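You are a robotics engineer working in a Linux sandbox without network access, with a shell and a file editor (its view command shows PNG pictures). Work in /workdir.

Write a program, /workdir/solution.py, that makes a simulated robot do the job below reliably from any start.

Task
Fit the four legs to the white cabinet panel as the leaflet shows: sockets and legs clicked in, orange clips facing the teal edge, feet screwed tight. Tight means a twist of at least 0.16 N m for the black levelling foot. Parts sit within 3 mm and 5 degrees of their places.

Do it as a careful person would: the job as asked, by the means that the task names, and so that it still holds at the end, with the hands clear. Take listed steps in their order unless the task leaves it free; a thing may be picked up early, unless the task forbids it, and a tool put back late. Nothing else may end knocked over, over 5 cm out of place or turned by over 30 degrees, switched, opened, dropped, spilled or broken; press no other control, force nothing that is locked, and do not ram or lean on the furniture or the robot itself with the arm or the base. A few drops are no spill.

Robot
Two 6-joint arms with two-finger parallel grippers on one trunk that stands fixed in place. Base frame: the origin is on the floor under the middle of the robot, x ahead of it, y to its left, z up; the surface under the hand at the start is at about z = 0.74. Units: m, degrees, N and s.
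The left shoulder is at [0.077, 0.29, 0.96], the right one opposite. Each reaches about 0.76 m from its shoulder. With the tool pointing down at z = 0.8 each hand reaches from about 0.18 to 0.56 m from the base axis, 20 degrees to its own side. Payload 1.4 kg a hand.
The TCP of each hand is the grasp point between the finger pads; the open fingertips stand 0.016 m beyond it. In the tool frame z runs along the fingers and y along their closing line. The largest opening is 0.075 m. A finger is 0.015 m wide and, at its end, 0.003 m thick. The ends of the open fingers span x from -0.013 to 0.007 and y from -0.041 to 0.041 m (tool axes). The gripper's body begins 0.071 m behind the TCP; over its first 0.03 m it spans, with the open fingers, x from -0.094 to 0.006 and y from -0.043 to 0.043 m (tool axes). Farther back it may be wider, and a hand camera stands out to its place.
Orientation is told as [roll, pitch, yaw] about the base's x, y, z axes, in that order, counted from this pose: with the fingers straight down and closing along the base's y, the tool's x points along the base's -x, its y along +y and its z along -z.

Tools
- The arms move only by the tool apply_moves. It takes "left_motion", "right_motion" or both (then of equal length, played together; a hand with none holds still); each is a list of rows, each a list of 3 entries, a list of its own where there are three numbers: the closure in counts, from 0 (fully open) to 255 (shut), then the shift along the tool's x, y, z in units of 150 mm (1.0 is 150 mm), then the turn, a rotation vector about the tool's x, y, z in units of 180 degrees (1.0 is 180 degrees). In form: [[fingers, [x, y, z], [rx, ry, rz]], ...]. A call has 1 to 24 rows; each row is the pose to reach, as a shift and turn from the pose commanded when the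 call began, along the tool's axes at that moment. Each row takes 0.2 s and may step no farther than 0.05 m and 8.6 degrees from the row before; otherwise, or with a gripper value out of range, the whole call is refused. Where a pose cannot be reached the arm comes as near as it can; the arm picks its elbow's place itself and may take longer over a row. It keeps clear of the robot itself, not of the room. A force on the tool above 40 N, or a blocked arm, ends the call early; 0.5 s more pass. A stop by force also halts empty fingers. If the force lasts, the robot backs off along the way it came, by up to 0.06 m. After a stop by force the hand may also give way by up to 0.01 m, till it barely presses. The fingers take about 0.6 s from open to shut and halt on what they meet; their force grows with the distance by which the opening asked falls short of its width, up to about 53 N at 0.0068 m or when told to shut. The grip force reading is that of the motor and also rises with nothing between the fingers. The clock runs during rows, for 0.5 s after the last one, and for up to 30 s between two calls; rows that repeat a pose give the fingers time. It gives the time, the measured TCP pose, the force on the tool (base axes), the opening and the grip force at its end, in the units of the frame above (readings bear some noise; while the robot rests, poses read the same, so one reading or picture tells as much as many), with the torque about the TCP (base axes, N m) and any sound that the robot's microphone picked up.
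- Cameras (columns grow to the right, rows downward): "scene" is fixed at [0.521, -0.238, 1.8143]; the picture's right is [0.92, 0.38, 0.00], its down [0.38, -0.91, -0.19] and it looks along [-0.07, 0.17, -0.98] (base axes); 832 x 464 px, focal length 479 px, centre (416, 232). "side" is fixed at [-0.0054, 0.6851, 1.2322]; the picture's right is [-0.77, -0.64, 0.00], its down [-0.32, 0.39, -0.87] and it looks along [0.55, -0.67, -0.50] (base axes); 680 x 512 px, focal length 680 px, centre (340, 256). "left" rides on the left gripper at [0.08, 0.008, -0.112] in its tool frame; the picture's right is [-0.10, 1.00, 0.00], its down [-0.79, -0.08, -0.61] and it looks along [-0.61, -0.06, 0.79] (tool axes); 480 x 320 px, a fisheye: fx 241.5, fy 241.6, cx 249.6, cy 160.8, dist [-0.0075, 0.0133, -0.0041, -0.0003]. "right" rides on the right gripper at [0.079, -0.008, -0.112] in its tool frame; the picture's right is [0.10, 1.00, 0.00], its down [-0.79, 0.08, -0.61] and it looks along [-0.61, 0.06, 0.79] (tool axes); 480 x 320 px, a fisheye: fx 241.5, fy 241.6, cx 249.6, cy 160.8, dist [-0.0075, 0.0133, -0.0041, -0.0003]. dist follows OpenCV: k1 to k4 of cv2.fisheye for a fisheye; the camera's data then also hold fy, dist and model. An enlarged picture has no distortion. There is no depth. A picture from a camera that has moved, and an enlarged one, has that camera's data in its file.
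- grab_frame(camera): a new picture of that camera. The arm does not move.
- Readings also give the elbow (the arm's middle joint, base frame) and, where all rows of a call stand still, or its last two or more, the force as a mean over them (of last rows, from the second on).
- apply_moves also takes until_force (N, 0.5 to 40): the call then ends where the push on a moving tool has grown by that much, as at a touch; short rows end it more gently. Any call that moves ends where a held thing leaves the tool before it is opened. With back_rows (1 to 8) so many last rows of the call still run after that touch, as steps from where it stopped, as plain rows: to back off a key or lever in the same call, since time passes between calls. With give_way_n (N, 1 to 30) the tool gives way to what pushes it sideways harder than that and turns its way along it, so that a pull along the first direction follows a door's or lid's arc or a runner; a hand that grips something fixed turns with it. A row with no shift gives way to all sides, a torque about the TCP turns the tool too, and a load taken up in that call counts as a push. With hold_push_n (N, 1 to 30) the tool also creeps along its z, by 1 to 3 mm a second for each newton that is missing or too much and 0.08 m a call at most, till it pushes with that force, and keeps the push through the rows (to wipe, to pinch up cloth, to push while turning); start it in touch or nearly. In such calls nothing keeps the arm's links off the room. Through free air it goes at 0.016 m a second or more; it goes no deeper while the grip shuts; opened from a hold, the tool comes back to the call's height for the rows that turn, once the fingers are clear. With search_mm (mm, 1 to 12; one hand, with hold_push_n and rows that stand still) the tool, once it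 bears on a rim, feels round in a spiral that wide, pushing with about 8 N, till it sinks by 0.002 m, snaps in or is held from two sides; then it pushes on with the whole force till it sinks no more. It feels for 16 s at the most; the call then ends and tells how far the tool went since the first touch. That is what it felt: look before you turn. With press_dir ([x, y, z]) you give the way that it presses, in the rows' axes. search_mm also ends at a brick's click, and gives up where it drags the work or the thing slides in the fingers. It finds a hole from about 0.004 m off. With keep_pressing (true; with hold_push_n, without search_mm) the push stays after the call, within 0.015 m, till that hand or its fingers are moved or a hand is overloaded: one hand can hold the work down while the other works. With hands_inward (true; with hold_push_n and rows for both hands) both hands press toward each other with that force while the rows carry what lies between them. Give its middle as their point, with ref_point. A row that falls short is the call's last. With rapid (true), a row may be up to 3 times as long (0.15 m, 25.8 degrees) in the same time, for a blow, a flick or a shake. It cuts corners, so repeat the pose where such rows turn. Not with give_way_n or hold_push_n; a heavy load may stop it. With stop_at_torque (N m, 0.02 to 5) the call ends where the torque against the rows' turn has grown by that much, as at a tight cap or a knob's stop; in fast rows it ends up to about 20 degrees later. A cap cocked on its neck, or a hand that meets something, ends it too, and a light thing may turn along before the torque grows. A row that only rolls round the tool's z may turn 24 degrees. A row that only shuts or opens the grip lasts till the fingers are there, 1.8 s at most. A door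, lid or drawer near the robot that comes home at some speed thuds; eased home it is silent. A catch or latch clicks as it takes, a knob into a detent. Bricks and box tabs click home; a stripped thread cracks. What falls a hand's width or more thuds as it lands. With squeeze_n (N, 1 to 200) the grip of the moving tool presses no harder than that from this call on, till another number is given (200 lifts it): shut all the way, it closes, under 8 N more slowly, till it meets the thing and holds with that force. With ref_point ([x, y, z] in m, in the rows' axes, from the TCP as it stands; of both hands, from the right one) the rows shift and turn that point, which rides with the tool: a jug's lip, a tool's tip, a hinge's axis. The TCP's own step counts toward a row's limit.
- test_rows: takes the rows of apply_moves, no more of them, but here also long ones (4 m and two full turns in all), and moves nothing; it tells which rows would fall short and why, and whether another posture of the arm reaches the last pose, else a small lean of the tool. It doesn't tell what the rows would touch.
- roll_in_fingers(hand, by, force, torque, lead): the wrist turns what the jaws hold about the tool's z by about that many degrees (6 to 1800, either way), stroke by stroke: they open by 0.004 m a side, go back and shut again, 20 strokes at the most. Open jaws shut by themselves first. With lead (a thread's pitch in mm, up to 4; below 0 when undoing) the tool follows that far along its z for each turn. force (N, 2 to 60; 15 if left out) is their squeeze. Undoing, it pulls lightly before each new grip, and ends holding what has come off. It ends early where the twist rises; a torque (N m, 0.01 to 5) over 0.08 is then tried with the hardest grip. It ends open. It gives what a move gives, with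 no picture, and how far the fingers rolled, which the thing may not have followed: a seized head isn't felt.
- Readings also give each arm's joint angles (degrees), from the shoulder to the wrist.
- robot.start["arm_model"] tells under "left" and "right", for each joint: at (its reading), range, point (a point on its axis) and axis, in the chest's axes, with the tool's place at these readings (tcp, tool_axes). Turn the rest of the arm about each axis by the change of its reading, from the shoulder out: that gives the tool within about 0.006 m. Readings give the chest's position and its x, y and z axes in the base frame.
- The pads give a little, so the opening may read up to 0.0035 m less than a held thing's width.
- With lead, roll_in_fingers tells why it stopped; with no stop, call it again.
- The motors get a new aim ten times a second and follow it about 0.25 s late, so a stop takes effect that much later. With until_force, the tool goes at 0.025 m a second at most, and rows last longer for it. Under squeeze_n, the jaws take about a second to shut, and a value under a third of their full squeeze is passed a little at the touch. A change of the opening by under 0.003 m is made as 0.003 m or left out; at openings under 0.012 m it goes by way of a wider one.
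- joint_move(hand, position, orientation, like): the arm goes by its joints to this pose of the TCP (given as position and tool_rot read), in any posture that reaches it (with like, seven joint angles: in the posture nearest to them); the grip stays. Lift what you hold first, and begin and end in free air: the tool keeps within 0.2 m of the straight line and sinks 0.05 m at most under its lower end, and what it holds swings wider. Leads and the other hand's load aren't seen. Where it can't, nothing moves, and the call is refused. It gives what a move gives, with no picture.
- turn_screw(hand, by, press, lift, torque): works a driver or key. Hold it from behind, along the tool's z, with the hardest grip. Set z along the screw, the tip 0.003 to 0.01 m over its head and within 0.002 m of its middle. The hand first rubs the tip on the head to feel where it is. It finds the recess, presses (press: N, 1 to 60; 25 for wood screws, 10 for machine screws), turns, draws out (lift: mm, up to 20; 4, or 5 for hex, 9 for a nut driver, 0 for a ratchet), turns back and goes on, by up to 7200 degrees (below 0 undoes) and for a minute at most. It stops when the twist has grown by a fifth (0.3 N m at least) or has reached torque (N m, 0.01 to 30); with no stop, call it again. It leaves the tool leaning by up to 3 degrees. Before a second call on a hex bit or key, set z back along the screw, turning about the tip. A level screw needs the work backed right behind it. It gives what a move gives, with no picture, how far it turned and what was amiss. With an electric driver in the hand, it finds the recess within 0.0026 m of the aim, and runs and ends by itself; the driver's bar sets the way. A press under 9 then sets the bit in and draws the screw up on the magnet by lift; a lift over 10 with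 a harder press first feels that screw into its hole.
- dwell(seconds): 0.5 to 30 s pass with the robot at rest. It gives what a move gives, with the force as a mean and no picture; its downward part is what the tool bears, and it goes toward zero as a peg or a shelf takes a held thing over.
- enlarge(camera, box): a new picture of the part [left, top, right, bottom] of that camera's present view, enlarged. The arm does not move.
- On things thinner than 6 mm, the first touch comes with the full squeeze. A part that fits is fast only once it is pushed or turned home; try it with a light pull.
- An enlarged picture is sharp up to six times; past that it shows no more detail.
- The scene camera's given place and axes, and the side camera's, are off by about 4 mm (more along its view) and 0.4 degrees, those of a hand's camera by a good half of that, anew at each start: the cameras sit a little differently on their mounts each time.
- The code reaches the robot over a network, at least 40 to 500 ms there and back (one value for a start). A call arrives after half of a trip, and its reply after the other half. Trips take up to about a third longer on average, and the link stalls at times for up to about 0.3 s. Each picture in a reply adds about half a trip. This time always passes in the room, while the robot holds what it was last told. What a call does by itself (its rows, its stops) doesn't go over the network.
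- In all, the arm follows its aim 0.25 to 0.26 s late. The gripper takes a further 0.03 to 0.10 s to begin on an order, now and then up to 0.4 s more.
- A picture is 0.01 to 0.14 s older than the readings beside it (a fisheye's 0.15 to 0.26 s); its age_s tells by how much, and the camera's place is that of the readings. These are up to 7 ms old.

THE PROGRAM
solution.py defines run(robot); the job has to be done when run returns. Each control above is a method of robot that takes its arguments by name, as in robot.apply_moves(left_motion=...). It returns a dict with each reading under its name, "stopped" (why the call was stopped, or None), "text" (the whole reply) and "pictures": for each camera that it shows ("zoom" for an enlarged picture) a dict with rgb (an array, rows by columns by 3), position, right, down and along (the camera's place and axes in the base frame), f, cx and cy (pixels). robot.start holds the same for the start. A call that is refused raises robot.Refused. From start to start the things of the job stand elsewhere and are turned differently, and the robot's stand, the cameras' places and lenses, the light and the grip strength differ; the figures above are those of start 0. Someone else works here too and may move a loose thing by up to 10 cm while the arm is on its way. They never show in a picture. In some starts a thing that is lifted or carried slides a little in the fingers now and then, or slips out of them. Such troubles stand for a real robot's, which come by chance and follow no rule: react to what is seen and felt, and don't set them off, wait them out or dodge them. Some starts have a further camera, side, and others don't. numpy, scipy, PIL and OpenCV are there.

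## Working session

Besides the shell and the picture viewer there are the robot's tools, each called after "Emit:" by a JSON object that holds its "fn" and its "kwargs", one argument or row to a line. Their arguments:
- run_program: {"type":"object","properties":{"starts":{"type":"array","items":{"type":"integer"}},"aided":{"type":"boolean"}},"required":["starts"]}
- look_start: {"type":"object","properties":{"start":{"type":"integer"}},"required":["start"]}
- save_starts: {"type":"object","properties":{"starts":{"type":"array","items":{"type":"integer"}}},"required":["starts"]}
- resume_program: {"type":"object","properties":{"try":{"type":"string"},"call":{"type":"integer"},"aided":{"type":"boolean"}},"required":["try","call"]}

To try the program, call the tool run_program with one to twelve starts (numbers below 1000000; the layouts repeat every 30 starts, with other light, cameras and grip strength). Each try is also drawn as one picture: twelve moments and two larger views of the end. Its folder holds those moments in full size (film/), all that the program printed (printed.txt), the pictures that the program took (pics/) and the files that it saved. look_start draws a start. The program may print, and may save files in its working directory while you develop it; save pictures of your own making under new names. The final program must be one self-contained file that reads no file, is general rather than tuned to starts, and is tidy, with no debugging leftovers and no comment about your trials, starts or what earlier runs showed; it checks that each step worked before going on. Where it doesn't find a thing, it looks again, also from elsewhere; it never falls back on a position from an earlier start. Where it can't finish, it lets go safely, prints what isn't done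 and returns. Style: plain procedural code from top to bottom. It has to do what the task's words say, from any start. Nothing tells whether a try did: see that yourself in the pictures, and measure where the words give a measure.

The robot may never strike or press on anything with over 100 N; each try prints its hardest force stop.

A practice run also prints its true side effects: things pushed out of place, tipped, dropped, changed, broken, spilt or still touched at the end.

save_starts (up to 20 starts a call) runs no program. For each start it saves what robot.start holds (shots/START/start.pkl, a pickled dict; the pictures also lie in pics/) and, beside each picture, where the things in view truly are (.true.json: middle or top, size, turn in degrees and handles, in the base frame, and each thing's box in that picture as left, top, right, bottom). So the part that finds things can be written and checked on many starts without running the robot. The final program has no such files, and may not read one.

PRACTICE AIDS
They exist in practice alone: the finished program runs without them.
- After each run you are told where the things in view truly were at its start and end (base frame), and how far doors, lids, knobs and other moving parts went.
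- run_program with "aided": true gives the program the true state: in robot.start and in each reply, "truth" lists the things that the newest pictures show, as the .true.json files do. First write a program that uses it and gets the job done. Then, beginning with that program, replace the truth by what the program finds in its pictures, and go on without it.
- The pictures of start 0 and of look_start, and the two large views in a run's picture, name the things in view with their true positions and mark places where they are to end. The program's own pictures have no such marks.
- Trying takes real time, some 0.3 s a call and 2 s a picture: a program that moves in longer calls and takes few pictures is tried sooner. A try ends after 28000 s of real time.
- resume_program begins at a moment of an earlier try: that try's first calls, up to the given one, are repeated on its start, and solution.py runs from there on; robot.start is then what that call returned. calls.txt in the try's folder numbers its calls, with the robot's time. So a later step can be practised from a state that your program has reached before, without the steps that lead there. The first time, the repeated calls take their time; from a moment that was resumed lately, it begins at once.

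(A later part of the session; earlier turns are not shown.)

```bash
cd /workdir; cat src/c_vision.py
```

```text
# ---------------------------------------------------------------- fitting shapes to pictures

def tones(view, kind):
    """Three images: one that is higher on this kind of thing than around it, the brightness, and their scale."""
    key = kind if kind in ("panel", "clip") else "grey"
    if key not in view:
        rgb = cv2.GaussianBlur(view["rgb"], (0, 0), 0.6)
        mix = {"panel": (0.3, 0, 0.7), "clip": (1.6, -2.4, 0), "grey": (-2.5, 0, 1.6)}[key]
        view[key] = rgb @ np.float32(mix), rgb.sum(2), cv2.blur(rgb.mean(2), (7, 7)) + 25
    return view[key]


def hide(view, things):
    """Leave out of later fits the parts of the picture that these things cover."""
    covered = [project(view, 1.04 * points - 0.04 * points.mean(0)) for points in map(outline, things)
               if carry(inverse(view["pose"]), points.mean(0))[2] > 0.05]
    mask = np.zeros(view["rgb"].shape[:2], np.uint8)
    for pixels in view["hidden"] + covered:
        cv2.fillConvexPoly(mask, cv2.convexHull(np.clip(pixels, -3000, 3000).astype(np.int32)), 1)
    view["open"] = 1 - cv2.dilate(mask, np.ones((5, 5))).astype(np.float32)
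    view["open"][[0, 1, -2, -1]] = view["open"][:, [0, 1, -2, -1]] = 0


def pixel_size(view, point):
    return length(point - view["pose"][:3, 3]) / view["f"]


def visible_edges(view, kind, pose, spacing):
    """Edge points in view, their pixels, the normals there (outward on the outline) and which are outline."""
    eye = carry(inverse(pose), view["pose"][:3, 3])
    points, ways = map(np.concatenate, edges(kind, eye, spacing))
    rays = unit(points - eye)
    across = np.cross(rays, ways)
    keep, across = length(across) > 0.2, unit(across)
    outer = np.ones(len(points), bool)
    if kind != "panel":
        def free(offset):
            return np.isinf(first_hit(kind, eye, unit(points + offset * across - eye)))
        near = 3.5 * pixel_size(view, pose[:3, 3])
        ahead, behind = free(0.0001), free(-0.0002)
        outer = ahead != behind
        keep &= (first_hit(kind, eye, rays) > length(points - eye) - 0.0005) & (outer | ~(free(near) | free(-near)))
        across[behind] *= -1
        on_panel = inverse(JOB["panel"]["pose"]) @ pose
        blocked = first_hit("panel", carry(on_panel, eye), rays @ on_panel[:3, :3].T)
        keep &= (blocked < 0) | (blocked > length(points - eye) - 0.01)
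    world = carry(pose, points[keep])
    pixels = project(view, world)
    normals = unit(project(view, carry(pose, (points + 1e-4 * ways)[keep])) - pixels)[:, ::-1] * (1, -1)
    outward = project(view, carry(pose, (points + 1e-4 * across)[keep])) - pixels
    normals *= np.sign((normals * outward).sum(1))[:, None]
    shown = carry(inverse(view["pose"]), world)[:, 2] > 0.03
    return world[shown], pixels[shown], normals[shown], outer[keep][shown]


def edge_steps(view, kind, pixels, normals, outer, half):
    """The step in tone across each edge point, at several places of each.

    A grey part may be lighter or darker than what lies behind it, unless that is known to be the table.
    """
    tone, light = (sample(image, pixels - half * normals[:, None]) - sample(image, pixels + half * normals[:, None])
                   for image in tones(view, kind)[:2])
    if kind not in ("panel", "clip"):
        plain = on_table(on_ray(view, pixels.mean(1), TABLE), 0.004) & view.get("plain", True)
        tone = np.where(plain[:, None], tone, np.hypot(tone, 0.25 * light))
    return np.where(outer[:, None], tone, np.abs(light)) * sample(view["open"], pixels)


def rough_match(view, kind, pose, reach):
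    """Slide a thing level within reach to where the picture bears it out best. Returns the pose and its merit."""
    _, pixels, normals, outer = visible_edges(view, kind, pose, 0.005)
    if len(pixels) < 8:
        return pose, 0.0
    step = max(0.002, reach / 17)
    grid = np.arange(-reach, reach + 1e-6, step)
    slides = np.stack(np.meshgrid(grid, grid, [0.0]), -1).reshape(-1, 3)
    centre = middle(kind, pose)
    moved = pixels[:, None] + project(view, centre + slides) - project(view, centre)
    steps = edge_steps(view, kind, moved, normals, outer, max(0.8 * step / pixel_size(view, centre), 1.3))
    merits = (np.clip(steps / sample(tones(view, kind)[2], moved) / 0.35, -0.3, 1) - 0.3).sum(0)
    return shift(*slides[merits.argmax()]) @ pose, merits.max()


def fit(view, kind, pose, spread, reaches, axes=np.eye(3)):
    """Refine a pose on the picture's edges, searching ever nearer (reaches, in m).

    The spread tells how far it may be off in shift and turn, along these axes. Returns the pose, the
    share of the visible outline that was found, how many points that outline has, and a merit.
    """
    centre = middle(kind, pose)
    size, frame = pixel_size(view, centre), shift(*centre)
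    frame[:3, :3] = axes
    start, change, prior = inverse(frame) @ pose, np.zeros(6), np.diag(1 / np.square(spread))
    result = {"kind": kind, "pose": pose, "share": 0.0, "outline": 0, "merit": -99.0}
    for reach in reaches:
        reach = max(reach / size, 2.0)
        points, pixels, normals, outer = visible_edges(view, kind, pose, 0.004 if kind == "panel" else 0.002)
        if len(points) < 8:
            return result
        offsets = np.arange(-np.ceil(reach), np.ceil(reach) + 0.1, 0.5)
        places = pixels[:, None] + offsets[:, None] * normals[:, None]
        steps = np.maximum(edge_steps(view, kind, places, normals, outer, 1.0), 0)
        best = (np.sqrt(steps) * np.exp(-0.5 * (offsets / reach) ** 2)).argmax(1)
        around = np.clip(best[:, None] + np.arange(-3, 4), 0, len(offsets) - 1)
        peaks = np.take_along_axis(steps, around, 1)
        strength = peaks.max(1) / sample(tones(view, kind)[2], pixels[:, None])[:, 0]
        peaks = np.maximum(peaks - 0.5 * peaks.max(1, keepdims=True), 0) + 1e-9
        misses = (peaks * offsets[around]).sum(1) / peaks.sum(1)
        shown = sample(view["open"], pixels[:, None])[:, 0] > 0.99
        trust = np.clip(strength / 0.12 - 0.5, 0, 1) * np.where(outer, 1, 0.3) * shown
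        slopes = np.stack([((project(view, points + 1e-5 * axis) - pixels) * normals).sum(1) / 1e-5
                           for axis in axes.T], 1)
        slopes = np.hstack([slopes, np.cross(carry(inverse(frame), points) - change[:3], slopes)])
        step = np.zeros(6)
        for scale in (reach, reach / 2, reach / 3, reach / 4):
            weights = trust / (scale**2 + (misses - slopes @ step) ** 2)
            information = slopes.T * weights @ slopes / 3
            step = np.linalg.solve(information + prior, slopes.T * weights @ misses / 3 - prior @ change)
        change = change + step
        pose = frame @ pose_of(change) @ start
        found = trust * (np.abs(misses - slopes @ step) < max(0.0007 / size, 1.4))
    count = max((outer & shown).sum(), 1)
    merit = found[outer].sum() - 0.5 * count + (found / 0.3 - 0.45)[~outer & shown].sum() * 0.5
    return {"kind": kind, "pose": pose, "share": found[outer].sum() / count, "outline": count, "merit": merit}


# ---------------------------------------------------------------- finding things

def support(point):
    """The height of what lies under a point: the panel, a rack or the table."""
    for thing in JOB["fixtures"] + [JOB["panel"]]:
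        local = carry(inverse(thing["pose"]), point) * (1, 1, 0)
        if thing["kind"] in ("panel", "rack") and distance(thing["kind"], local) <= 0:
            return thing["pose"][2, 3], thing["kind"]
    return TABLE, "table"


def resting(kind, point, tilt, azimuth):
    """The pose of a part that rests at that tilt with its middle over the point."""
    pose = spin("z", azimuth) @ spin("y", tilt * DEG) @ shift(z=-HEIGHT[kind] / 2)
    height, under = support(point)
    sunk = 0.012 if (kind, tilt, under) == ("socket", 0, "rack") else 0
    return shift(point[0], point[1], height - sunk - carry(pose, hull_points(kind))[:, 2].min()) @ pose


def on_ray(view, pixels, z):
    """The points at height z that show at these pixels."""
    rays = np.insert((pixels - view["centre"]) / view["f"], 2, 1, -1) @ view["pose"][:3, :3].T
    return view["pose"][:3, 3] + rays * (z - view["pose"][2, 3]) / np.minimum(rays[..., 2:], -1e-3)


def end_for_end(leg):
    return leg @ shift(z=HEIGHT["leg"]) @ spin("y", np.pi)


def ridges(view, leg):
    """How plainly the ridges of a thread show at the top of a leg with this pose."""
    eye = carry(inverse(leg), view["pose"][:3, 3])
    around, z = np.meshgrid(np.arctan2(eye[1], eye[0]) + np.linspace(-0.8, 0.8, 7), np.linspace(0.069, 0.097, 57),
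                            indexing="ij")
    pixels = project(view, carry(leg, np.stack([0.0155 * np.cos(around), 0.0155 * np.sin(around), z], -1)))
    shades = np.diff(np.log(sample(tones(view, "leg")[1], pixels) + 30)) * sample(view["open"], pixels)[:, 1:]
    return np.abs(shades @ (np.hanning(56) * np.exp(2j * np.pi * z[0, 1:] / PITCH))).mean()


def thread_up(view, leg, guesses):
    """Turn a leg's pose so that its top is the threaded end. A guess is overruled only by plain ridges."""
    alike = [guess[:3, 2] @ leg[:3, 2] for guess in guesses if abs(guess[:3, 2] @ leg[:3, 2]) > 0.7]
    leg = end_for_end(leg) if sum(alike) < 0 else leg
    bar = 3 * ridges(view, leg) + 0.1 if alike else ridges(view, leg)
    return end_for_end(leg) if ridges(view, end_for_end(leg)) > bar else leg


def best_fit(view, kind, point, reach, guesses, tilts):
    """The best fit of a part of this kind near the point, lying at one of these tilts or posed as guessed."""
    trials = []
    for tilt in tilts:
        turns = 24 if kind == "clip" else 1 if tilt % 180 == 0 else 18 if kind == "leg" else 12
        for azimuth in np.arange(turns) * (np.pi if kind == "leg" else 2 * np.pi) / turns:
            height = middle(kind, resting(kind, point, tilt, azimuth))[2]
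            pose = resting(kind, on_ray(view, project(view, point), height), tilt, azimuth)
            trials.append((*rough_match(view, kind, pose, reach), tilt))
    trials.sort(key=lambda trial: -trial[1])
    ranked = [trial[2] for trial in trials]
    spread = (0.005, 0.005, 0.0015, 0.06, 0.06, 0.2) if tilts == RESTS[kind] else (0.005, 0.005, 0.004, 0.2, 0.2, 0.2)
    reaches = (0.004, 0.003, 0.002, 0.001, 0.001)
    parts = [fit(view, kind, rough_match(view, kind, pose, share * reach)[0], spread, reaches)
             for pose in guesses for share in (0, 0.3, 1)]
    for rank, (pose, _, tilt) in enumerate(trials):
        if rank < 2 or ranked.index(tilt) == rank and rank < 16:
            parts.append(fit(view, kind, pose, spread, reaches))
            parts[-1]["merit"] -= 18 * (tilt == 180)
    part = max(parts, key=lambda part: part["merit"])
    if "on_camera" in view and part["share"] < 0.9 and tilt_of(part["pose"]) < 160:
        # An edge near by, such as the table's, may have caught the fit, so try again from just beside it.
        centre = shift(*middle(kind, part["pose"]))
        jogs = shift(*circle(0.003, 0, 6).T)[:, None] @ centre @ spin("z", np.array([-3, 0, 3]) * DEG) @ inverse(centre)
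        parts = [fit(view, kind, jog @ part["pose"], spread, reaches[2:]) for jog in jogs.reshape(-1, 4, 4)]
    return max(parts + [part], key=lambda part: part["merit"])


def turned_like(kind, pose, other):
    """A part's pose with its middle where it is, but turned as the other pose."""
    return shift(*middle(kind, pose) - middle(kind, other)) @ other


def match(view, kind, point, reach, guesses=()):
    """Find a part of this kind near the point. A hand's camera also finds one in deep shade, or one that leans."""
    part = best_fit(view, kind, point, reach, guesses, RESTS[kind])
    for other, tilts in ((dict(view, plain=False), RESTS[kind]), (view, LEANS[kind])):
        if "on_camera" in view and part["share"] < 0.8:
            trial = best_fit(other, kind, point, reach, guesses, tilts)
            agrees = length(outline(trial).mean(0) - outline(part).mean(0)) < 0.004
            if trial["merit"] > max(part["merit"] + 10, 30) and trial["share"] > (0.7 if agrees else 0.88):
                part = trial
    if kind == "foot" and tilt_of(part["pose"]) < 9:
        upright = turned_like(kind, part["pose"], np.eye(4))
        part["pose"] = fit(view, kind, upright, (0.005, 0.005, 0.0015, 0.003, 0.003, 0.2), (0.002, 0.001))["pose"]
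    if kind == "leg":
        part["pose"] = thread_up(view, part["pose"], guesses)
    return part


def blobs(view, mask, smallest, largest):
    """Points on the table where the mask is thickest, within these radii."""
    depth = cv2.distanceTransform(mask.astype(np.uint8), cv2.DIST_L2, 5)
    points = []
    while len(points) < 60:
        row, column = np.unravel_index(depth.argmax(), depth.shape)
        point = on_ray(view, np.array([column, row]) + 0.5, TABLE + 0.018)
        radius = depth[row, column]
        if radius < max(smallest / pixel_size(view, point), 2):
            break
        if radius * pixel_size(view, point) < largest:
            points.append(point)
        cv2.circle(depth, (int(column), int(row)), int(1.6 * radius) + 1, 0, -1)
    return points


def is_seen(part):
    return part["share"] > 0.55 and part["share"] * part["outline"] > 45


def filling(view, mask, part):
    """How much of a part's inside the mask takes up."""
    centre = middle(part["kind"], part["pose"])
    points = centre + np.multiply.outer((0.3, 0.5, 0.7), carry(part["pose"], hull_points(part["kind"])) - centre)
    shown = sample(view["open"], project(view, points))
    return (sample(mask.astype(np.float32), project(view, points)) * shown).sum() / max(shown.sum(), 1)


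def covers(thing, point):
    """Whether a point lies in a thing, or among the props behind the leaflet."""
    kind, local = thing["kind"], carry(inverse(thing["pose"]), point)
    if kind == "leaflet":
        return local[2] < 0.006 and abs(local[1]) < 0.24
    return distance(kind, local) < 0.006 or kind in RESTS and length(local - HEIGHT[kind] / 2 * UP) < 0.025


def count_of(kind, place):
    return sum(part["kind"] == kind for part in JOB[place])


def parts_in(view, known):
    """The loose parts in a picture, beside the things known already."""
    hide(view, known)
    red, green, blue = cv2.split(np.log(cv2.GaussianBlur(view["rgb"], (0, 0), 1.2) + 10))
    pixels = np.stack(np.meshgrid(*map(np.arange, red.shape[::-1])), -1)
    table = on_table(on_ray(view, pixels, TABLE + 0.018), -0.005) & (view["open"] > 0)
    if table.sum() < 2000:
        return []
    wood = np.percentile((red - blue)[table], 65)
    is_wood = table & (np.abs(red - blue - wood) < 0.1)
    darkness = np.median(red[is_wood]) - red
    grey = (wood - red + blue + 0.25 * np.clip(darkness - 0.5, 0, 1) > 0.28) & (darkness > -0.1) & (green - red < 0.2)
    orange = (table & (red - green > np.median((red - green)[is_wood]) + 0.26)).astype(np.uint8)
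    for contour in cv2.findContours(orange, cv2.RETR_EXTERNAL, cv2.CHAIN_APPROX_SIMPLE)[0]:
        cv2.fillConvexPoly(orange, cv2.convexHull(contour), 1)
    found = []
    for kinds, mask, smallest in ((("clip",), orange > 0, 0.008), (("socket", "foot", "leg"), grey, 0.012)):
        kinds = [kind for kind in kinds if count_of(kind, "fitted") < NEEDED[kind]]
        for point in blobs(view, mask & table, smallest, 0.036) if kinds else ():
            if any(covers(part, point) for part in found):
                continue
            part = max((match(view, kind, point, 0.034 if kind == "leg" else 0.014) for kind in kinds),
                       key=lambda part: part["merit"])
            point = middle(part["kind"], part["pose"])
            is_new = on_table(point, -0.02) and not any(covers(other, point) for other in found + known)
            if is_new and is_seen(part) and part["share"] * filling(view, mask, part) > 0.42:
                found.append(part)
    return found


def find_board(view, likeness, corners, xs, ys, turns):
    """Where a flat thing with these corners stands out most among the places given: contrast and pose."""
    points, ways = map(np.concatenate, lines([(corners[k - 1], corners[k]) for k in range(4)], 0.03))
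    inward = corners.mean(0) - points
    inward = 0.008 * unit(inward - ways * (inward * ways).sum(1, keepdims=True))
    x, y = (grid.ravel() for grid in np.meshgrid(xs, ys))
    best = (-1.0, None)
    for turn in turns * DEG:
        poses = shift(x, y) @ spin("z", turn)
        inner, outer = (project(view, carry(poses, points + side * inward)) for side in (1, -1))
        steps = np.clip(sample(likeness, inner) - sample(likeness, outer), -0.2, 0.4) * within(view, outer)
        if steps.mean(1).max() > best[0]:
            best = steps.mean(1).max(), poses[steps.mean(1).argmax()]
    return best


def top_corners(kind):
    return box_corners(BOXES[kind][0])[[1, 3, 7, 5]]


def find_panel(view):
    """Find the white panel anywhere before the robot, and which of its long edges is the teal one."""
    corners = top_corners("panel") + PANEL_TOP * UP
    contrast, pose = find_board(view, np.log(tones(view, "panel")[0] + 25), corners, np.arange(0.25, 0.75, 0.008),
                                np.arange(-0.3, 0.3, 0.008), np.arange(0, 180, 4))
    pose = shift(z=PANEL_TOP) @ pose
    label = np.stack(np.meshgrid(np.linspace(0.095, 0.125, 9), np.linspace(-0.04, 0.04, 15), 0.0), -1)[:, :, 0]
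    teal = [np.diff(np.log(sample(view["rgb"], project(view, carry(pose, label * (side, 1, 1)))) + 10))[..., 0].mean()
            for side in (1, -1)]
    move_panel(pose @ spin("z", np.pi * (teal[1] > teal[0])))
    hide(view, JOB["fitted"])
    panel = fit(view, "panel", JOB["panel"]["pose"], (0.01, 0.01, 0.01, 0.003, 0.003, 0.1),
                (0.012, 0.008, 0.005, 0.003, 0.002, 0.001))
    if panel["share"] < 0.6 or abs(teal[1] - teal[0]) < 0.05:
        raise Setback("the panel is not to be seen")
    move_panel(panel["pose"])


def move_panel(pose):
    """Take this as the panel's pose, set level, with all that is fitted to it."""
    pose = shift(pose[0, 3], pose[1, 3], PANEL_TOP) @ spin("z", heading(pose))
    change = pose @ inverse(JOB["panel"]["pose"])
    for thing in JOB["fitted"] + [JOB["panel"]]:
        thing["pose"] = change @ thing["pose"]


def find_table(view):
    """The x of the table's front edge and the y of its left and right edges; it is darker beyond them."""
    x, y = JOB["panel"]["pose"][:2, 3]
    xs, ys = np.arange(x + 0.2, 0.12, -0.002), np.arange(y - 0.52, y + 0.52, 0.002)
    pixels = project(view, np.stack(np.meshgrid(xs, ys, TABLE, indexing="ij"), -1)[:, :, 0])
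    green = np.ma.array(np.log(sample(view["rgb"], pixels)[..., 1] + 10), mask=sample(view["open"], pixels) < 0.99)

    def drops(image):
        steps = np.ma.sort(image[:, :-9] - np.ma.maximum(image[:, 3:-6], image[:, 9:]), 0)
        usual = steps[steps.count(0) * 7 // 10, np.arange(steps.shape[1])].filled(0)
        return np.pad(np.clip(usual, 0, 0.3) * (steps.count(0) > 40), (1, 8))

    span = round(TABLE_WIDTH / 0.002)
    right = np.argmax(drops(green[:200])[span:] + drops(green[:200, ::-1])[::-1][:-span])
    fronts = drops(green[:, right:right + span].T) * (xs < x - 0.13)
    return xs[np.argmax(np.append(fronts[:-1] > 0.14, True))], ys[right + span], ys[right]


def on_table(point, inset):
    front, left, right = JOB["table"]
    return (point[..., 0] > front + inset) & (point[..., 0] < 0.9) & (
        point[..., 1] < left - inset) & (point[..., 1] > right + inset)


def find_fixtures(view):
    """The racks, the leaflet, the table and the cabinet along its right edge."""
    x, y = JOB["panel"]["pose"][:2, 3]
    fixtures = []
    red, green, blue = cv2.split(np.log(cv2.GaussianBlur(view["rgb"], (0, 0), 1.5) + 10))
    for side in (-1, 1):
        contrast, pose = find_board(view, green - blue, top_corners("rack") + (TABLE + 0.016) * UP,
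                                    x + np.arange(-0.2, 0.2, 0.005), y + side * np.arange(0.14, 0.36, 0.005),
                                    np.arange(0, 180, 4))
        if contrast > 0.2:
            fixtures.append({"kind": "rack", "pose": shift(z=TABLE + 0.016) @ pose})
    lean = shift(z=TABLE) @ spin("y", -60 * DEG)
    paper = cv2.morphologyEx(blue - red + 0.3 * blue, cv2.MORPH_CLOSE, np.ones((5, 5)))
    contrast, pose = find_board(view, paper, carry(lean, top_corners("leaflet")), x + np.arange(0.12, 0.42, 0.006),
                                y + np.arange(-0.25, 0.25, 0.008), np.arange(-24, 25, 2))
    fixtures.append({"kind": "leaflet", "pose": pose @ lean})
    hide(view, fixtures + [JOB["panel"]])
    JOB["table"] = find_table(view)
    return fixtures + [{"kind": "table", "pose": shift(z=TABLE)},
                       {"kind": "cabinet", "pose": shift(0, JOB["table"][2], TABLE)}]


def find_trunk(view):
    """The robot's own trunk as the scene camera has it, which is off by as much as all else that it sees."""
    hide(view, [])
    beam = fit(dict(view, plain=False), "beam", np.eye(4), (0.008, 0.008, 1e-4, 1e-4, 1e-4, 0.004),
               (0.016, 0.012, 0.008, 0.005, 0.003))
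    return [dict(thing, pose=beam["pose"] @ thing["pose"]) for thing in BODY]


def sharp_scene(whole):
    """The scene camera's picture, pieced together from enlarged ones where the work lies."""
    size = np.array(whole["rgb"].shape[1::-1])
    zoom = min((whole["pose"][2, 3] - TABLE) / whole["f"] / 0.001, 6)
    view = {"rgb": cv2.resize(whole["rgb"], None, fx=zoom, fy=zoom), "pose": whole["pose"], "f": whole["f"] * zoom,
            "centre": whole["centre"] * zoom, "hidden": []}
    points = np.stack(np.meshgrid(np.arange(0.1, 0.9, 0.02), np.arange(-0.7, 0.7, 0.02), TABLE), -1).reshape(-1, 3)
    pixels = project(whole, points[on_table(points, -0.06)])
    pixels, tile = pixels[within(whole, pixels)], size / zoom
    low, high = pixels.min(0), pixels.max(0)
    starts = [np.linspace(first, max(last - span, first), int((last - first) / span) + 1)
              for first, last, span in zip(low, high, tile)]
    for corner in np.stack(np.meshgrid(*starts), -1).reshape(-1, 2):
        if ((pixels > corner) & (pixels < corner + tile)).all(1).any():
            paste(view, scene_view([*corner, *np.minimum(corner + tile, size)]))
    return view


def paste(view, piece):
    scale = view["f"] / piece["f"]
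    offset = view["centre"] - 0.5 - scale * (piece["centre"] - 0.5)
    cv2.warpAffine(piece["rgb"], np.c_[scale * np.eye(2), offset], view["rgb"].shape[1::-1], view["rgb"],
                   borderMode=cv2.BORDER_TRANSPARENT)
```

```bash
cd /workdir; cat src/d_plan.py
```

```text
# ---------------------------------------------------------------- keeping clear

# Balls that stand for a part in the hand: x, y, z, radius.
PART_BALLS = {
    "socket": [(0, 0, 0.02, 0.028)],
    "leg": [(0, 0, z, 0.018) for z in (0.012, 0.037, 0.063, 0.088)],
    "clip": [(0, 0, 0.008, 0.023), (0.036, -0.015, 0.008, 0.012), (0.036, 0.015, 0.008, 0.012)],
    "foot": [(0, 0, 0.02, 0.028)],
}
# Balls along the arm: the link, then x, y, z, radius.
ARM_BALLS = np.array([(2, 0, 0, 0.1, 0.045), (2, 0, 0, 0.18, 0.042), (3, 0, 0, 0, 0.042), (4, 0, 0, 0, 0.04),
                      (4, -0.036, 0, 0, 0.032), (5, 0, 0, 0.04, 0.035)])


def hand_balls(gap):
    """Balls that fill the gripper and its camera: x, y, z in the tool frame, radius, and the room it should have."""
    balls = []
    for count, z in enumerate((0.0145, 0.006, -0.006, -0.02, -0.036, -0.05), 2):
        radius = np.interp(z, (-0.055, 0.016), (0.011, 0.0015))
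        front = np.interp(z, (-0.052, 0.016), (-0.094, -0.007))
        balls += [(x, side * (gap / 2 + radius), z, radius, 0.0042 - 0.08 * z)
                  for x in np.linspace(front + 1.4 * radius, 0.006 - radius, count) for side in (-1, 1)]
    balls += [(x, y, -0.077, 0.016, 0.009) for x in (-0.08, -0.056, -0.032, -0.008) for y in (-0.029, 0, 0.029)]
    balls += [(x, y, -0.1, 0.016, 0.011) for x in (-0.08, -0.044, -0.008) for y in (-0.029, 0.029)]
    balls += [(x, 0, -0.125, 0.013, 0.01) for x in (0.01, 0.033, 0.056)]
    housing = box_corners((-0.008, -0.016, -0.008, 0.008, 0.016, 0.008))
    camera = carry(shift(0.086, 0, -0.117) @ spin("y", -CAMERA_TILT), housing)
    return np.array(balls + [(*corner, 0.006, 0.009) for corner in camera])


def obstacles(part=None):
    """All things but this part, which may be one that is only thought to be elsewhere."""
    own = part and part.get("was", part)
    return [thing for thing in JOB["fixtures"] + JOB["loose"] + JOB["fitted"] + [JOB["panel"]] if thing is not own]


def distance_to(things, points):
    """How far each point is from the nearest of the things, up to 0.1 m."""
    flat = points.reshape(-1, 3)
    nearest = np.full(len(flat), 0.1)
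    for thing in things:
        hull = carry(thing["pose"], hull_points(thing["kind"]))
        near = np.arange(len(flat))
        for axis in (2, 1, 0):
            values = flat[near, axis]
            near = near[(values > hull[:, axis].min() - 0.07) & (values < hull[:, axis].max() + 0.07)]
        if len(near):
            local = carry(inverse(thing["pose"]), flat[near])
            nearest[near] = np.minimum(nearest[near], distance(thing["kind"], local))
    return nearest.reshape(points.shape[:-1])


def in_sight(eye, points):
    """Which of the points nothing hides from the eye."""
    hits = [first_hit(thing["kind"], carry(inverse(thing["pose"]), eye), unit(points - eye) @ thing["pose"][:3, :3])
            for thing in JOB["fixtures"] + JOB["fitted"]]
    return np.min(np.where(np.greater(hits, 0), hits, np.inf), 0) > length(points - eye) - 0.005


def ball_places(frames, balls):
    """Where these balls of the hand and those of the arm lie, for each set of frames."""
    arm = [carry(frames[:, int(ball[0])], ball[1:4])[:, None] for ball in ARM_BALLS]
    return np.concatenate([carry(frames[:, 6], balls[:, :3])] + arm, 1)


def clearances(hand, q, balls, things):
    """For each row of motor angles, the room round each of these balls and of the arm's, and what it should be.

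    The robot guards its own body by the motors' angles, wherever the hand truly is, so both count there.
    """
    frames = true_links(hand, q)
    points = ball_places(frames, balls)
    room = np.minimum(distance_to(things, points), distance_to(BODY, ball_places(links(hand, q), balls)) - 0.003)
    for link, size in ((1, UPPER_ARM), (2, FOREARM)):
        local = carry(inverse(frames[:, link]), points[:, :len(balls)])
        local[..., 2] -= np.clip(local[..., 2], 0, size)
        room[:, :len(balls)] = np.minimum(room[:, :len(balls)], length(local) - 0.042)
    return room - np.append(balls[:, 3], ARM_BALLS[:, 4]), np.append(balls[:, 4], [0.012] * len(ARM_BALLS))


def raised(tool, up, back):
    """A tool pose, raised and drawn back along the fingers."""
    return shift(z=up) @ tool @ shift(z=-back)


def rate(hand, tools, gap, things, ways=((0, 0),), costs=0.0):
    """Add to the costs of tool poses for tight places, tight joints and a straight elbow; inf rules a pose out.

    Each pose is tried raised and drawn back along the fingers by each pair of lengths in ways.
    """
    flat = tools.reshape(-1, 4, 4)
    worst = np.where(np.isfinite(costs) & (tools[..., 2, 2] < 0.2), 0, np.inf).ravel()
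    for way in ways:
        alive = np.flatnonzero(np.isfinite(worst))
        q = motor_angles(hand, raised(flat[alive], *way))
        worst[alive[slack(q) < 0]] = np.inf
        alive, q = alive[slack(q) >= 0], q[slack(q) >= 0]
        room, wanted = clearances(hand, q, hand_balls(gap), things)
        ease = (room / wanted).min(1)
        cost = 6 * np.maximum(1.3 - ease, 0) ** 2 + 2 * np.maximum(1 - slack(q) / (12 * DEG), 0) ** 2
        cost += 3 * np.maximum(1 - (q[:, 2] - JOINT_LOW[2]) / (30 * DEG), 0) ** 2
        fits = (room > (0.4 - 0.04 * JOB["setbacks"]) * wanted - 0.0008).all(1)
        worst[alive] = np.maximum(worst[alive], np.where(fits, cost, np.inf))
    return costs + worst.reshape(tools.shape[:-2])


def route(hand, start, goal, gap, held, margin=0.025):
    """Waypoints from start to goal (motor angles) that keep the margin from all things, or None."""
    balls, things = hand_balls(gap), obstacles()
    if held:
        extra = np.array(PART_BALLS[held["kind"]])
        balls = np.vstack([balls, np.c_[carry(held["grip"], extra[:, :3]), extra[:, 3], extra[:, 3]]])
    ends = np.array([start, goal])
    at_ends = clearances(hand, ends, balls, things)[0].min(1)

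    def is_clear(q):
        moved = vector_of((inverse(links(hand, ends)[:, None, 6]) @ links(hand, q)[:, 6]).reshape(-1, 4, 4))
        away = (length(moved[:, :3]) + 0.1 * length(moved[:, 3:])).reshape(2, -1)
        need = np.minimum((at_ends[:, None] - 0.002 + 0.15 * away).min(0), margin)
        return clearances(hand, q, balls, things)[0].min(1) > need

    known = {}

    def is_open(first, second):
        key = first.tobytes() + second.tobytes()
        if key not in known:
            known[key] = is_clear(np.linspace(first, second, int(np.abs(second - first).max() / 0.04) + 4)[1:-1]).all()
        return known[key]

    if is_open(start, goal):
        return [goal]
    vias = [start + share * (goal - start) - (0, back, fold, 0, 0, 0) for share in (0, 0.15, 0.5, 0.85, 1)
            for back in (0.12, 0.25, 0.45, 0.7) for fold in (-0.25, 0, 0.15)]
    vias = np.vstack([vias, ends.repeat(40, 0) + JOB["chance"].normal((0, -0.2, 0, 0, 0, 0), 0.2, (80, 6))])
    vias = vias[slack(vias) > 0]
    vias = vias[is_clear(vias)]
    weights = np.array([1, 1, 1, 0.5, 0.4, 0.25])
    lengths = length((vias - start) * weights)[:, None] + length((vias[:, None] - vias) * weights) + length(
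        (vias - goal) * weights) - 0.15 * np.eye(len(vias))
    for first, second in zip(*np.unravel_index(np.argsort(lengths, axis=None), lengths.shape)):
        way = [start, vias[first], vias[second], goal]
        if all(is_open(way[k], way[k + 1]) for k in (0, 2, 1)):
            return way[1:]
        if len(known) > 400:
            break
    return None


# ---------------------------------------------------------------- choosing grips

WIDTH = {"socket": 0.044, "leg": 0.032, "clip": 0.044, "foot": 0.0556}
OPENING = {"socket": 0.060, "leg": 0.041, "clip": 0.060, "foot": 0.072}
# Bottom up, a socket is gripped like a foot, and a foot like a socket.
TWIN = {"socket": "foot", "foot": "socket"}
# Heights of a part's lower end over the panel: where it meets its hole or leg, and where it then comes to rest.
RIM = {"socket": 0.0, "leg": 0.028, "clip": 0.105, "foot": 0.105}
SEAT = {"socket": -0.012, "leg": 0.005, "clip": 0.028, "foot": 0.096}
HOVER, DRAG, ROLL = 0.045, 0.055, 0.032


def grips(kind, awkward=False):
    """Tool poses in a part's frame, by the turn about its axis and the style of grip, and what each costs.

    A style is a tilt from the axis, a height on it, and how far the tool stays short of it. A leg that the
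    hand's camera sees end on hides its own lower end.
    """
    styles = []
    for tilt in np.arange(-90, 91, 3.75 if awkward and kind != "leg" else 7.5) * DEG:
        tip = 0.008 * np.cos(tilt) + 0.007 * abs(np.sin(tilt))
        height, short = {"socket": (0.02 + tip, 0.008), "clip": (0.004 + tip, 0.008), "foot": (0.029, 0.004),
                         "leg": (0.078, 0.007)}[kind]
        end_on = np.exp(-((tilt + CAMERA_TILT) / (14 * DEG)) ** 2)
        styles.append((tilt, height, short, 4 * end_on if kind == "leg" else 0.6 * tilt**2))
        if awkward and kind != "leg" and abs(tilt) > 30 * DEG:
            styles.append((tilt, height, 0.013, 2 + 0.6 * tilt**2))
    if awkward and kind == "leg":
        styles += [(side * tilt * DEG, height, short, 300 * (short - 0.007) + 1)
                   for side in (-1, 1) for tilt in range(45, 150, 15)
                   for height in (0.015, 0.05, 0.085) for short in (0.007, 0.011, 0.0145, 0.0175, 0.02)]
    tilt, height, short, costs = np.array(styles).T
    azimuth = np.arange(0, 360, 7.5 if awkward else 10)[:, None] * DEG
    tools = shift(z=height) @ spin("z", azimuth) @ pointing(0, tilt) @ shift(z=-short)
    balls = hand_balls(WIDTH[kind] + 0.005)
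    tried = tools if kind == "clip" else tools[:1]
    fits = (distance(kind, carry(tried, balls[:, :3])) - balls[:, 3]).min(-1) > 0.0015
    return tools, np.where(fits, costs, np.inf) + 0 * azimuth


def is_upturned(part):
    return part["kind"] in TWIN and tilt_of(part["pose"]) > 125


def grips_on(part, awkward):
    """The grips that suit a part the way it lies."""
    if not is_upturned(part):
        return grips(part["kind"], awkward)
    tools, costs = grips(TWIN[part["kind"]], awkward)
    return shift(z=0.04) @ spin("x", np.pi) @ tools, np.where(tools[..., 2, 2] < -0.4, costs, np.inf)


def gripped_as(kind, tools):
    """The kind whose width and opening go with these tool poses in a part's frame."""
    return TWIN[kind] if kind in TWIN and tools[..., 2, 2].mean() > 0.25 else kind


def seat(kind, hole):
    return JOB["panel"]["pose"] @ shift(*HOLES[hole]) @ shift(z=SEAT[kind])


def strain(hand, tools, force):
    """The cost of pressing down with that force, by how far the soft joints have to be wound up.

    The robot refuses an aim that lies in its own body, even if the hand never gets there.
    """
    wound = motor_angles(hand, tools, -force * UP)
    cost = (np.abs(wound - motor_angles(hand, tools)).max(-1) / (13 * DEG)) ** 4
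    room = clearances(hand, wound.reshape(-1, 6), hand_balls(0.04)[-35:], [])[0].min(1).reshape(cost.shape)
    return np.where((slack(wound) > -2 * DEG) & (room > 0.008), np.minimum(cost, 4), 5)


def placing_costs(hand, kind, hole, tools, costs=0.0):
    """The costs of putting a part in at this hole, for tool poses given in its frame."""
    tools, top = seat(kind, hole) @ tools, RIM[kind] - SEAT[kind] + 0.03
    ways = [(up, 0) for up in np.linspace(0, top, int(top / 0.03) + 2)]
    costs = rate(hand, tools, OPENING[kind], obstacles(), ways, costs)
    return costs + (strain(hand, tools, 24) if kind == "socket" else 1 - tools[..., 2, 2] ** 2)


def way_out(kind):
    """The steps in lifting a part, each up and back along the fingers. A socket may stand in a rack."""
    return (0.018, 0) if kind == "socket" else (0.009, 0.012), (0.018, 0.03)


def picking_costs(hand, part, tools, costs=0.0, more_things=()):
    """The costs of taking a part up or putting it down, for tool poses given in its frame."""
    gap, things = OPENING[gripped_as(part["kind"], tools)], [*obstacles(part), *more_things]
    tools = part["pose"] @ tools
    costs = np.where(tools[..., 2, 2] < -0.4, costs, np.inf)
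    costs = rate(hand, tools, gap, things + [part], ((0, 0), (0, 0.02), (0, HOVER)), costs)
    return np.maximum(costs, rate(hand, tools, gap, things, way_out(part["kind"]), usable(costs)))


def usable(costs):
    return np.where(np.isinf(costs), np.inf, 0.0)


def turned_freely(kind, costs):
    """A round part may be put down with any turn about its axis; a clip should have leeway to either side."""
    if kind == "clip":
        return costs + np.isinf(np.roll(costs, 1, 0)) + np.isinf(np.roll(costs, -1, 0))
    return costs.min(0)


def free_spots(part):
    """The part in poses in which it could be put down for a new grip, at the roomiest spots near the arms."""
    kind = part["kind"]
    points = np.stack(np.meshgrid(np.arange(0.26, 0.62, 0.02), np.arange(-0.5, 0.5, 0.02), TABLE + 0.02), -1)
    points = points.reshape(-1, 3)[on_table(points.reshape(-1, 3), 0.07)]
    on_panel = np.abs(carry(inverse(JOB["panel"]["pose"]), points)[:, :2] / (0.06, 0.09)).max(1) < 1
    things = [thing for thing in obstacles(part) if thing["kind"] not in ("table", "panel")]
    room = np.where(on_panel, distance_to(things, points + 0.02 * UP), distance_to(things + [JOB["panel"]], points))
    merits = np.where(room > (0.058 if kind == "leg" else 0.046), np.minimum(room, 0.07), -np.inf)
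    merits -= 0.05 * length(points[:, :2] - (0.38, 0)) + JOB["chance"].uniform(0, 0.005, len(points))
    spots = []
    while np.isfinite(merits.max()) and len(spots) < 6:
        spots.append(points[merits.argmax()])
        merits[length(points - spots[-1]) < 0.08] = -np.inf
    tilts = (90,) if kind == "leg" else [tilt for tilt in RESTS[kind] if tilt < tilt_of(part["pose"]) + 20]
    return [{"kind": kind, "pose": resting(kind, spot, tilt, azimuth * DEG)} for spot in spots for tilt in tilts
            for azimuth in (range(0, 360, 45) if tilt or kind == "clip" else [0])]


def best_of(costs):
    """The least of the costs, with a little chance in it so that a second try goes another way, and its index."""
    costs = costs + JOB["chance"].uniform(0, 0.02 + 0.3 * JOB["setbacks"], costs.shape)
    return costs.min(), np.unravel_index(costs.argmin(), costs.shape)


def doubt_of(part):
    """The cost of a part that showed badly, or that has been missed at this place before."""
    misses = sum(length(middle(part["kind"], part["pose"]) - point) < 0.02 for point in JOB["misses"])
    return 2.4 * misses + 2.7 * (part.get("merit", 99) < 30)


def pick_options(parts, awkward):
    """Each hand on each of the parts, with the costs of its grips."""
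    options = [(hand, part, picking_costs(hand, part, *grips_on(part, awkward)) + doubt_of(part))
               for part in parts for hand in HANDS]
    return [option for option in options if np.isfinite(option[2]).any()]


def staging_plans(options, placing):
    """Plans to put one of the parts down where a better grip can be had; placing holds the costs from then on."""
    plans = []
    for hand in HANDS:
        mine = [option for option in options if option[0] == hand]
        if not mine:
            continue
        kind = mine[0][1]["kind"]
        (tools, costs), (plain_tools, plain_costs) = grips_on(mine[0][1], True), grips(kind)
        easiest = turned_freely(kind, np.min([option[2] for option in mine], 0))
        for spot in free_spots(mine[0][1]):
            level = np.abs((spot["pose"] @ tools)[..., 2, 1]) < (0.1 if tilt_of(spot["pose"]) > 60 else 0.5)
            worthwhile = level & (easiest < easiest.min() + 4)
            putting = turned_freely(kind, picking_costs(hand, spot, tools, np.where(worthwhile, 0, np.inf)))
            if np.isfinite(putting).any():
                onward = min(picking_costs(other, spot, plain_tools, plain_costs + placing[other]).min()
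                             for other in HANDS)
                onward = 4 + min(onward, 30 + tilt_of(spot["pose"]) / 10)
                plans += [{"cost": best_of(picking + putting + onward)[0], "hand": hand, "part": part, "tools": tools,
                           "costs": costs + putting, "spot": spot} for _, part, picking in mine]
    return plans


def hardship(part, more_things=()):
    """The cost of the easiest grip in which a part can be taken up."""
    return min(picking_costs(hand, part, *grips_on(part, True), more_things).min() for hand in HANDS)


def remoteness(part):
    """The cost of a part's place, by its distance from the shoulders and the grips that it leaves."""
    reach = min(length(middle(part["kind"], part["pose"]) - SHOULDER[hand]) for hand in HANDS)
    return 60 * max(reach - 0.6, 0) + min(hardship(part), 12)


def drag_ways(part):
    """The best strokes by which to draw a part to a better place, with their costs. A leg goes along or across."""
    kind, axis, present = part["kind"], part["pose"][:3, 2], remoteness(part)
    things = [thing for thing in obstacles(part) if thing["kind"] != "table"]
    strokes = np.vstack([circle(DRAG, 0, 4), circle(ROLL, 0, 2)]) if kind == "leg" else circle(DRAG, 0, 12)
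    ways = []
    for stroke in carry(spin("z", np.arctan2(axis[1], axis[0]) + np.pi / 2), strokes):
        halfway, moved = (dict(part, pose=shift(*share * stroke) @ part["pose"], was=part) for share in (0.5, 1))
        end, cost = middle(kind, moved["pose"]), remoteness(moved)
        room = distance_to(things, np.array([outline(halfway), outline(moved)])).min()
        if on_table(end, 0.025) and cost < present:
            ways.append((cost + 250 * max(0.012 - room, 0) + 2 * ~in_sight(JOB["scene_eye"], end[None])[0], stroke))
    return sorted(ways, key=lambda way: way[0])[:4]


def fingertip_poses(tips):
    """Tool poses, turned at random, with the lowest corner of the shut fingertips at these points, and that corner."""
    turns = JOB["chance"].uniform((-180, 0, -180), (180, 68, 180), (len(tips), 3)).T * DEG
    tools = shift(*tips.T) @ pointing(*turns[:2]) @ spin("z", turns[2])
    corners = FINGERTIP[carry(tools, FINGERTIP)[..., 2].argmin(1)]
    return tools @ shift(*-corners.T), corners


def drag_plans(part):
    """Plans to draw a part out of an awkward place with shut fingertips: in a clip, on a foot, behind the rest.

    A short stroke on top of a leg rolls it.
    """
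    kind, things, plans = part["kind"], obstacles(part), []
    centre, top = middle(kind, part["pose"]), outline(part)[:, 2].max()
    if kind == "leg" and not 60 < tilt_of(part["pose"]) < 120:
        return []
    for way_cost, stroke in drag_ways(part):
        way = unit(stroke)
        on_top = length(stroke) < DRAG - 0.001 or kind == "foot" and abs(part["pose"][2, 2]) > 0.9
        back = ((centre - outline(part)) @ way).max()
        behind = (0.003, 0.007) if on_top else (0, 0.012) if kind == "clip" else (back, back + 0.022)
        heights = (top + 0.004,) * 2 if on_top else (support(centre)[0] + 0.003, centre[2] + 0.003)
        tips = centre - way * JOB["chance"].uniform(*behind, (40000, 1))
        tips[:, 2] = JOB["chance"].uniform(*heights, len(tips))
        tools, corners = fingertip_poses(tips)
        near = (0.005, 0.012) if on_top else (0.03, 0)
        nearer = shift(*way * (0 if on_top or kind == "clip" else 0.005))
        for hand in HANDS:
            costs = rate(hand, tools, 0, things + [part], ((0, 0), np.divide(near, 2), near, (0.02, HOVER)),
                         np.arccos(-tools[:, 2, 2]) ** 2 + 150 * (tips[:, 2] - tips[:, 2].min()))
            for change, others in ((nearer, things + [part]), (shift(*stroke), things)):
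                costs = rate(hand, change @ tools, 0, others, ((0, 0), near), costs)
            if np.isfinite(costs).any():
                cost, index = best_of(costs)
                plans.append({"cost": 10 + (way_cost + cost) / 2, "hand": hand, "part": part, "tool": tools[index],
                              "stroke": stroke, "near": near, "fingertip": corners[index] if on_top else None})
    return plans


def plans_for(parts, kind, hole):
    """Plans for getting one of these parts to the hole, or at least nearer to it."""
    plans, placing = [], {}

    def least():
        return min((plan["cost"] for plan in plans), default=np.inf)

    for awkward in (False, True):
        if least() < 7:
            break
        tools, costs = grips(kind, awkward)
        options = pick_options([part for part in parts if not is_upturned(part)], awkward)
        if awkward and kind == "leg":
            break
        placing[awkward] = {hand: turned_freely(kind, placing_costs(hand, kind, hole, tools, usable(costs)))
                            for hand in HANDS}
        for hand, part, picking in options:
            way = length(part["pose"][:2, 3] - seat(kind, hole)[:2, 3])
            plans.append({"cost": best_of(picking + placing[awkward][hand] + way)[0], "hand": hand, "part": part,
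                          "tools": tools, "costs": costs + placing[awkward][hand]})
    if least() > 7:
        plans += staging_plans(options, placing[False])
        plans += staging_plans(pick_options(filter(is_upturned, parts), True), placing[False])
    if least() > 12:
        plans += [plan for part in parts for plan in drag_plans(part)]
    return [plan for plan in plans if np.isfinite(plan["cost"])]


def choose(kind, hole):
    """The best plan for this hole, or None. The part that would be the hardest to get at later on goes first."""
    parts = [part for part in JOB["loose"] if part["kind"] == kind]
    later = [{"kind": kind, "pose": seat(kind, other)} for other in range(len(HOLES))]
    ranks = [(hardship(part, later), part) for part in parts if doubt_of(part) < 5 and JOB["setbacks"] < 6]
    for group in [[part] for rank, part in sorted(ranks, key=lambda entry: -entry[0]) if rank > 5] + [parts]:
        plans = plans_for(group, kind, hole)
        if plans:
            return min(plans, key=lambda plan: plan["cost"])
    return None
```

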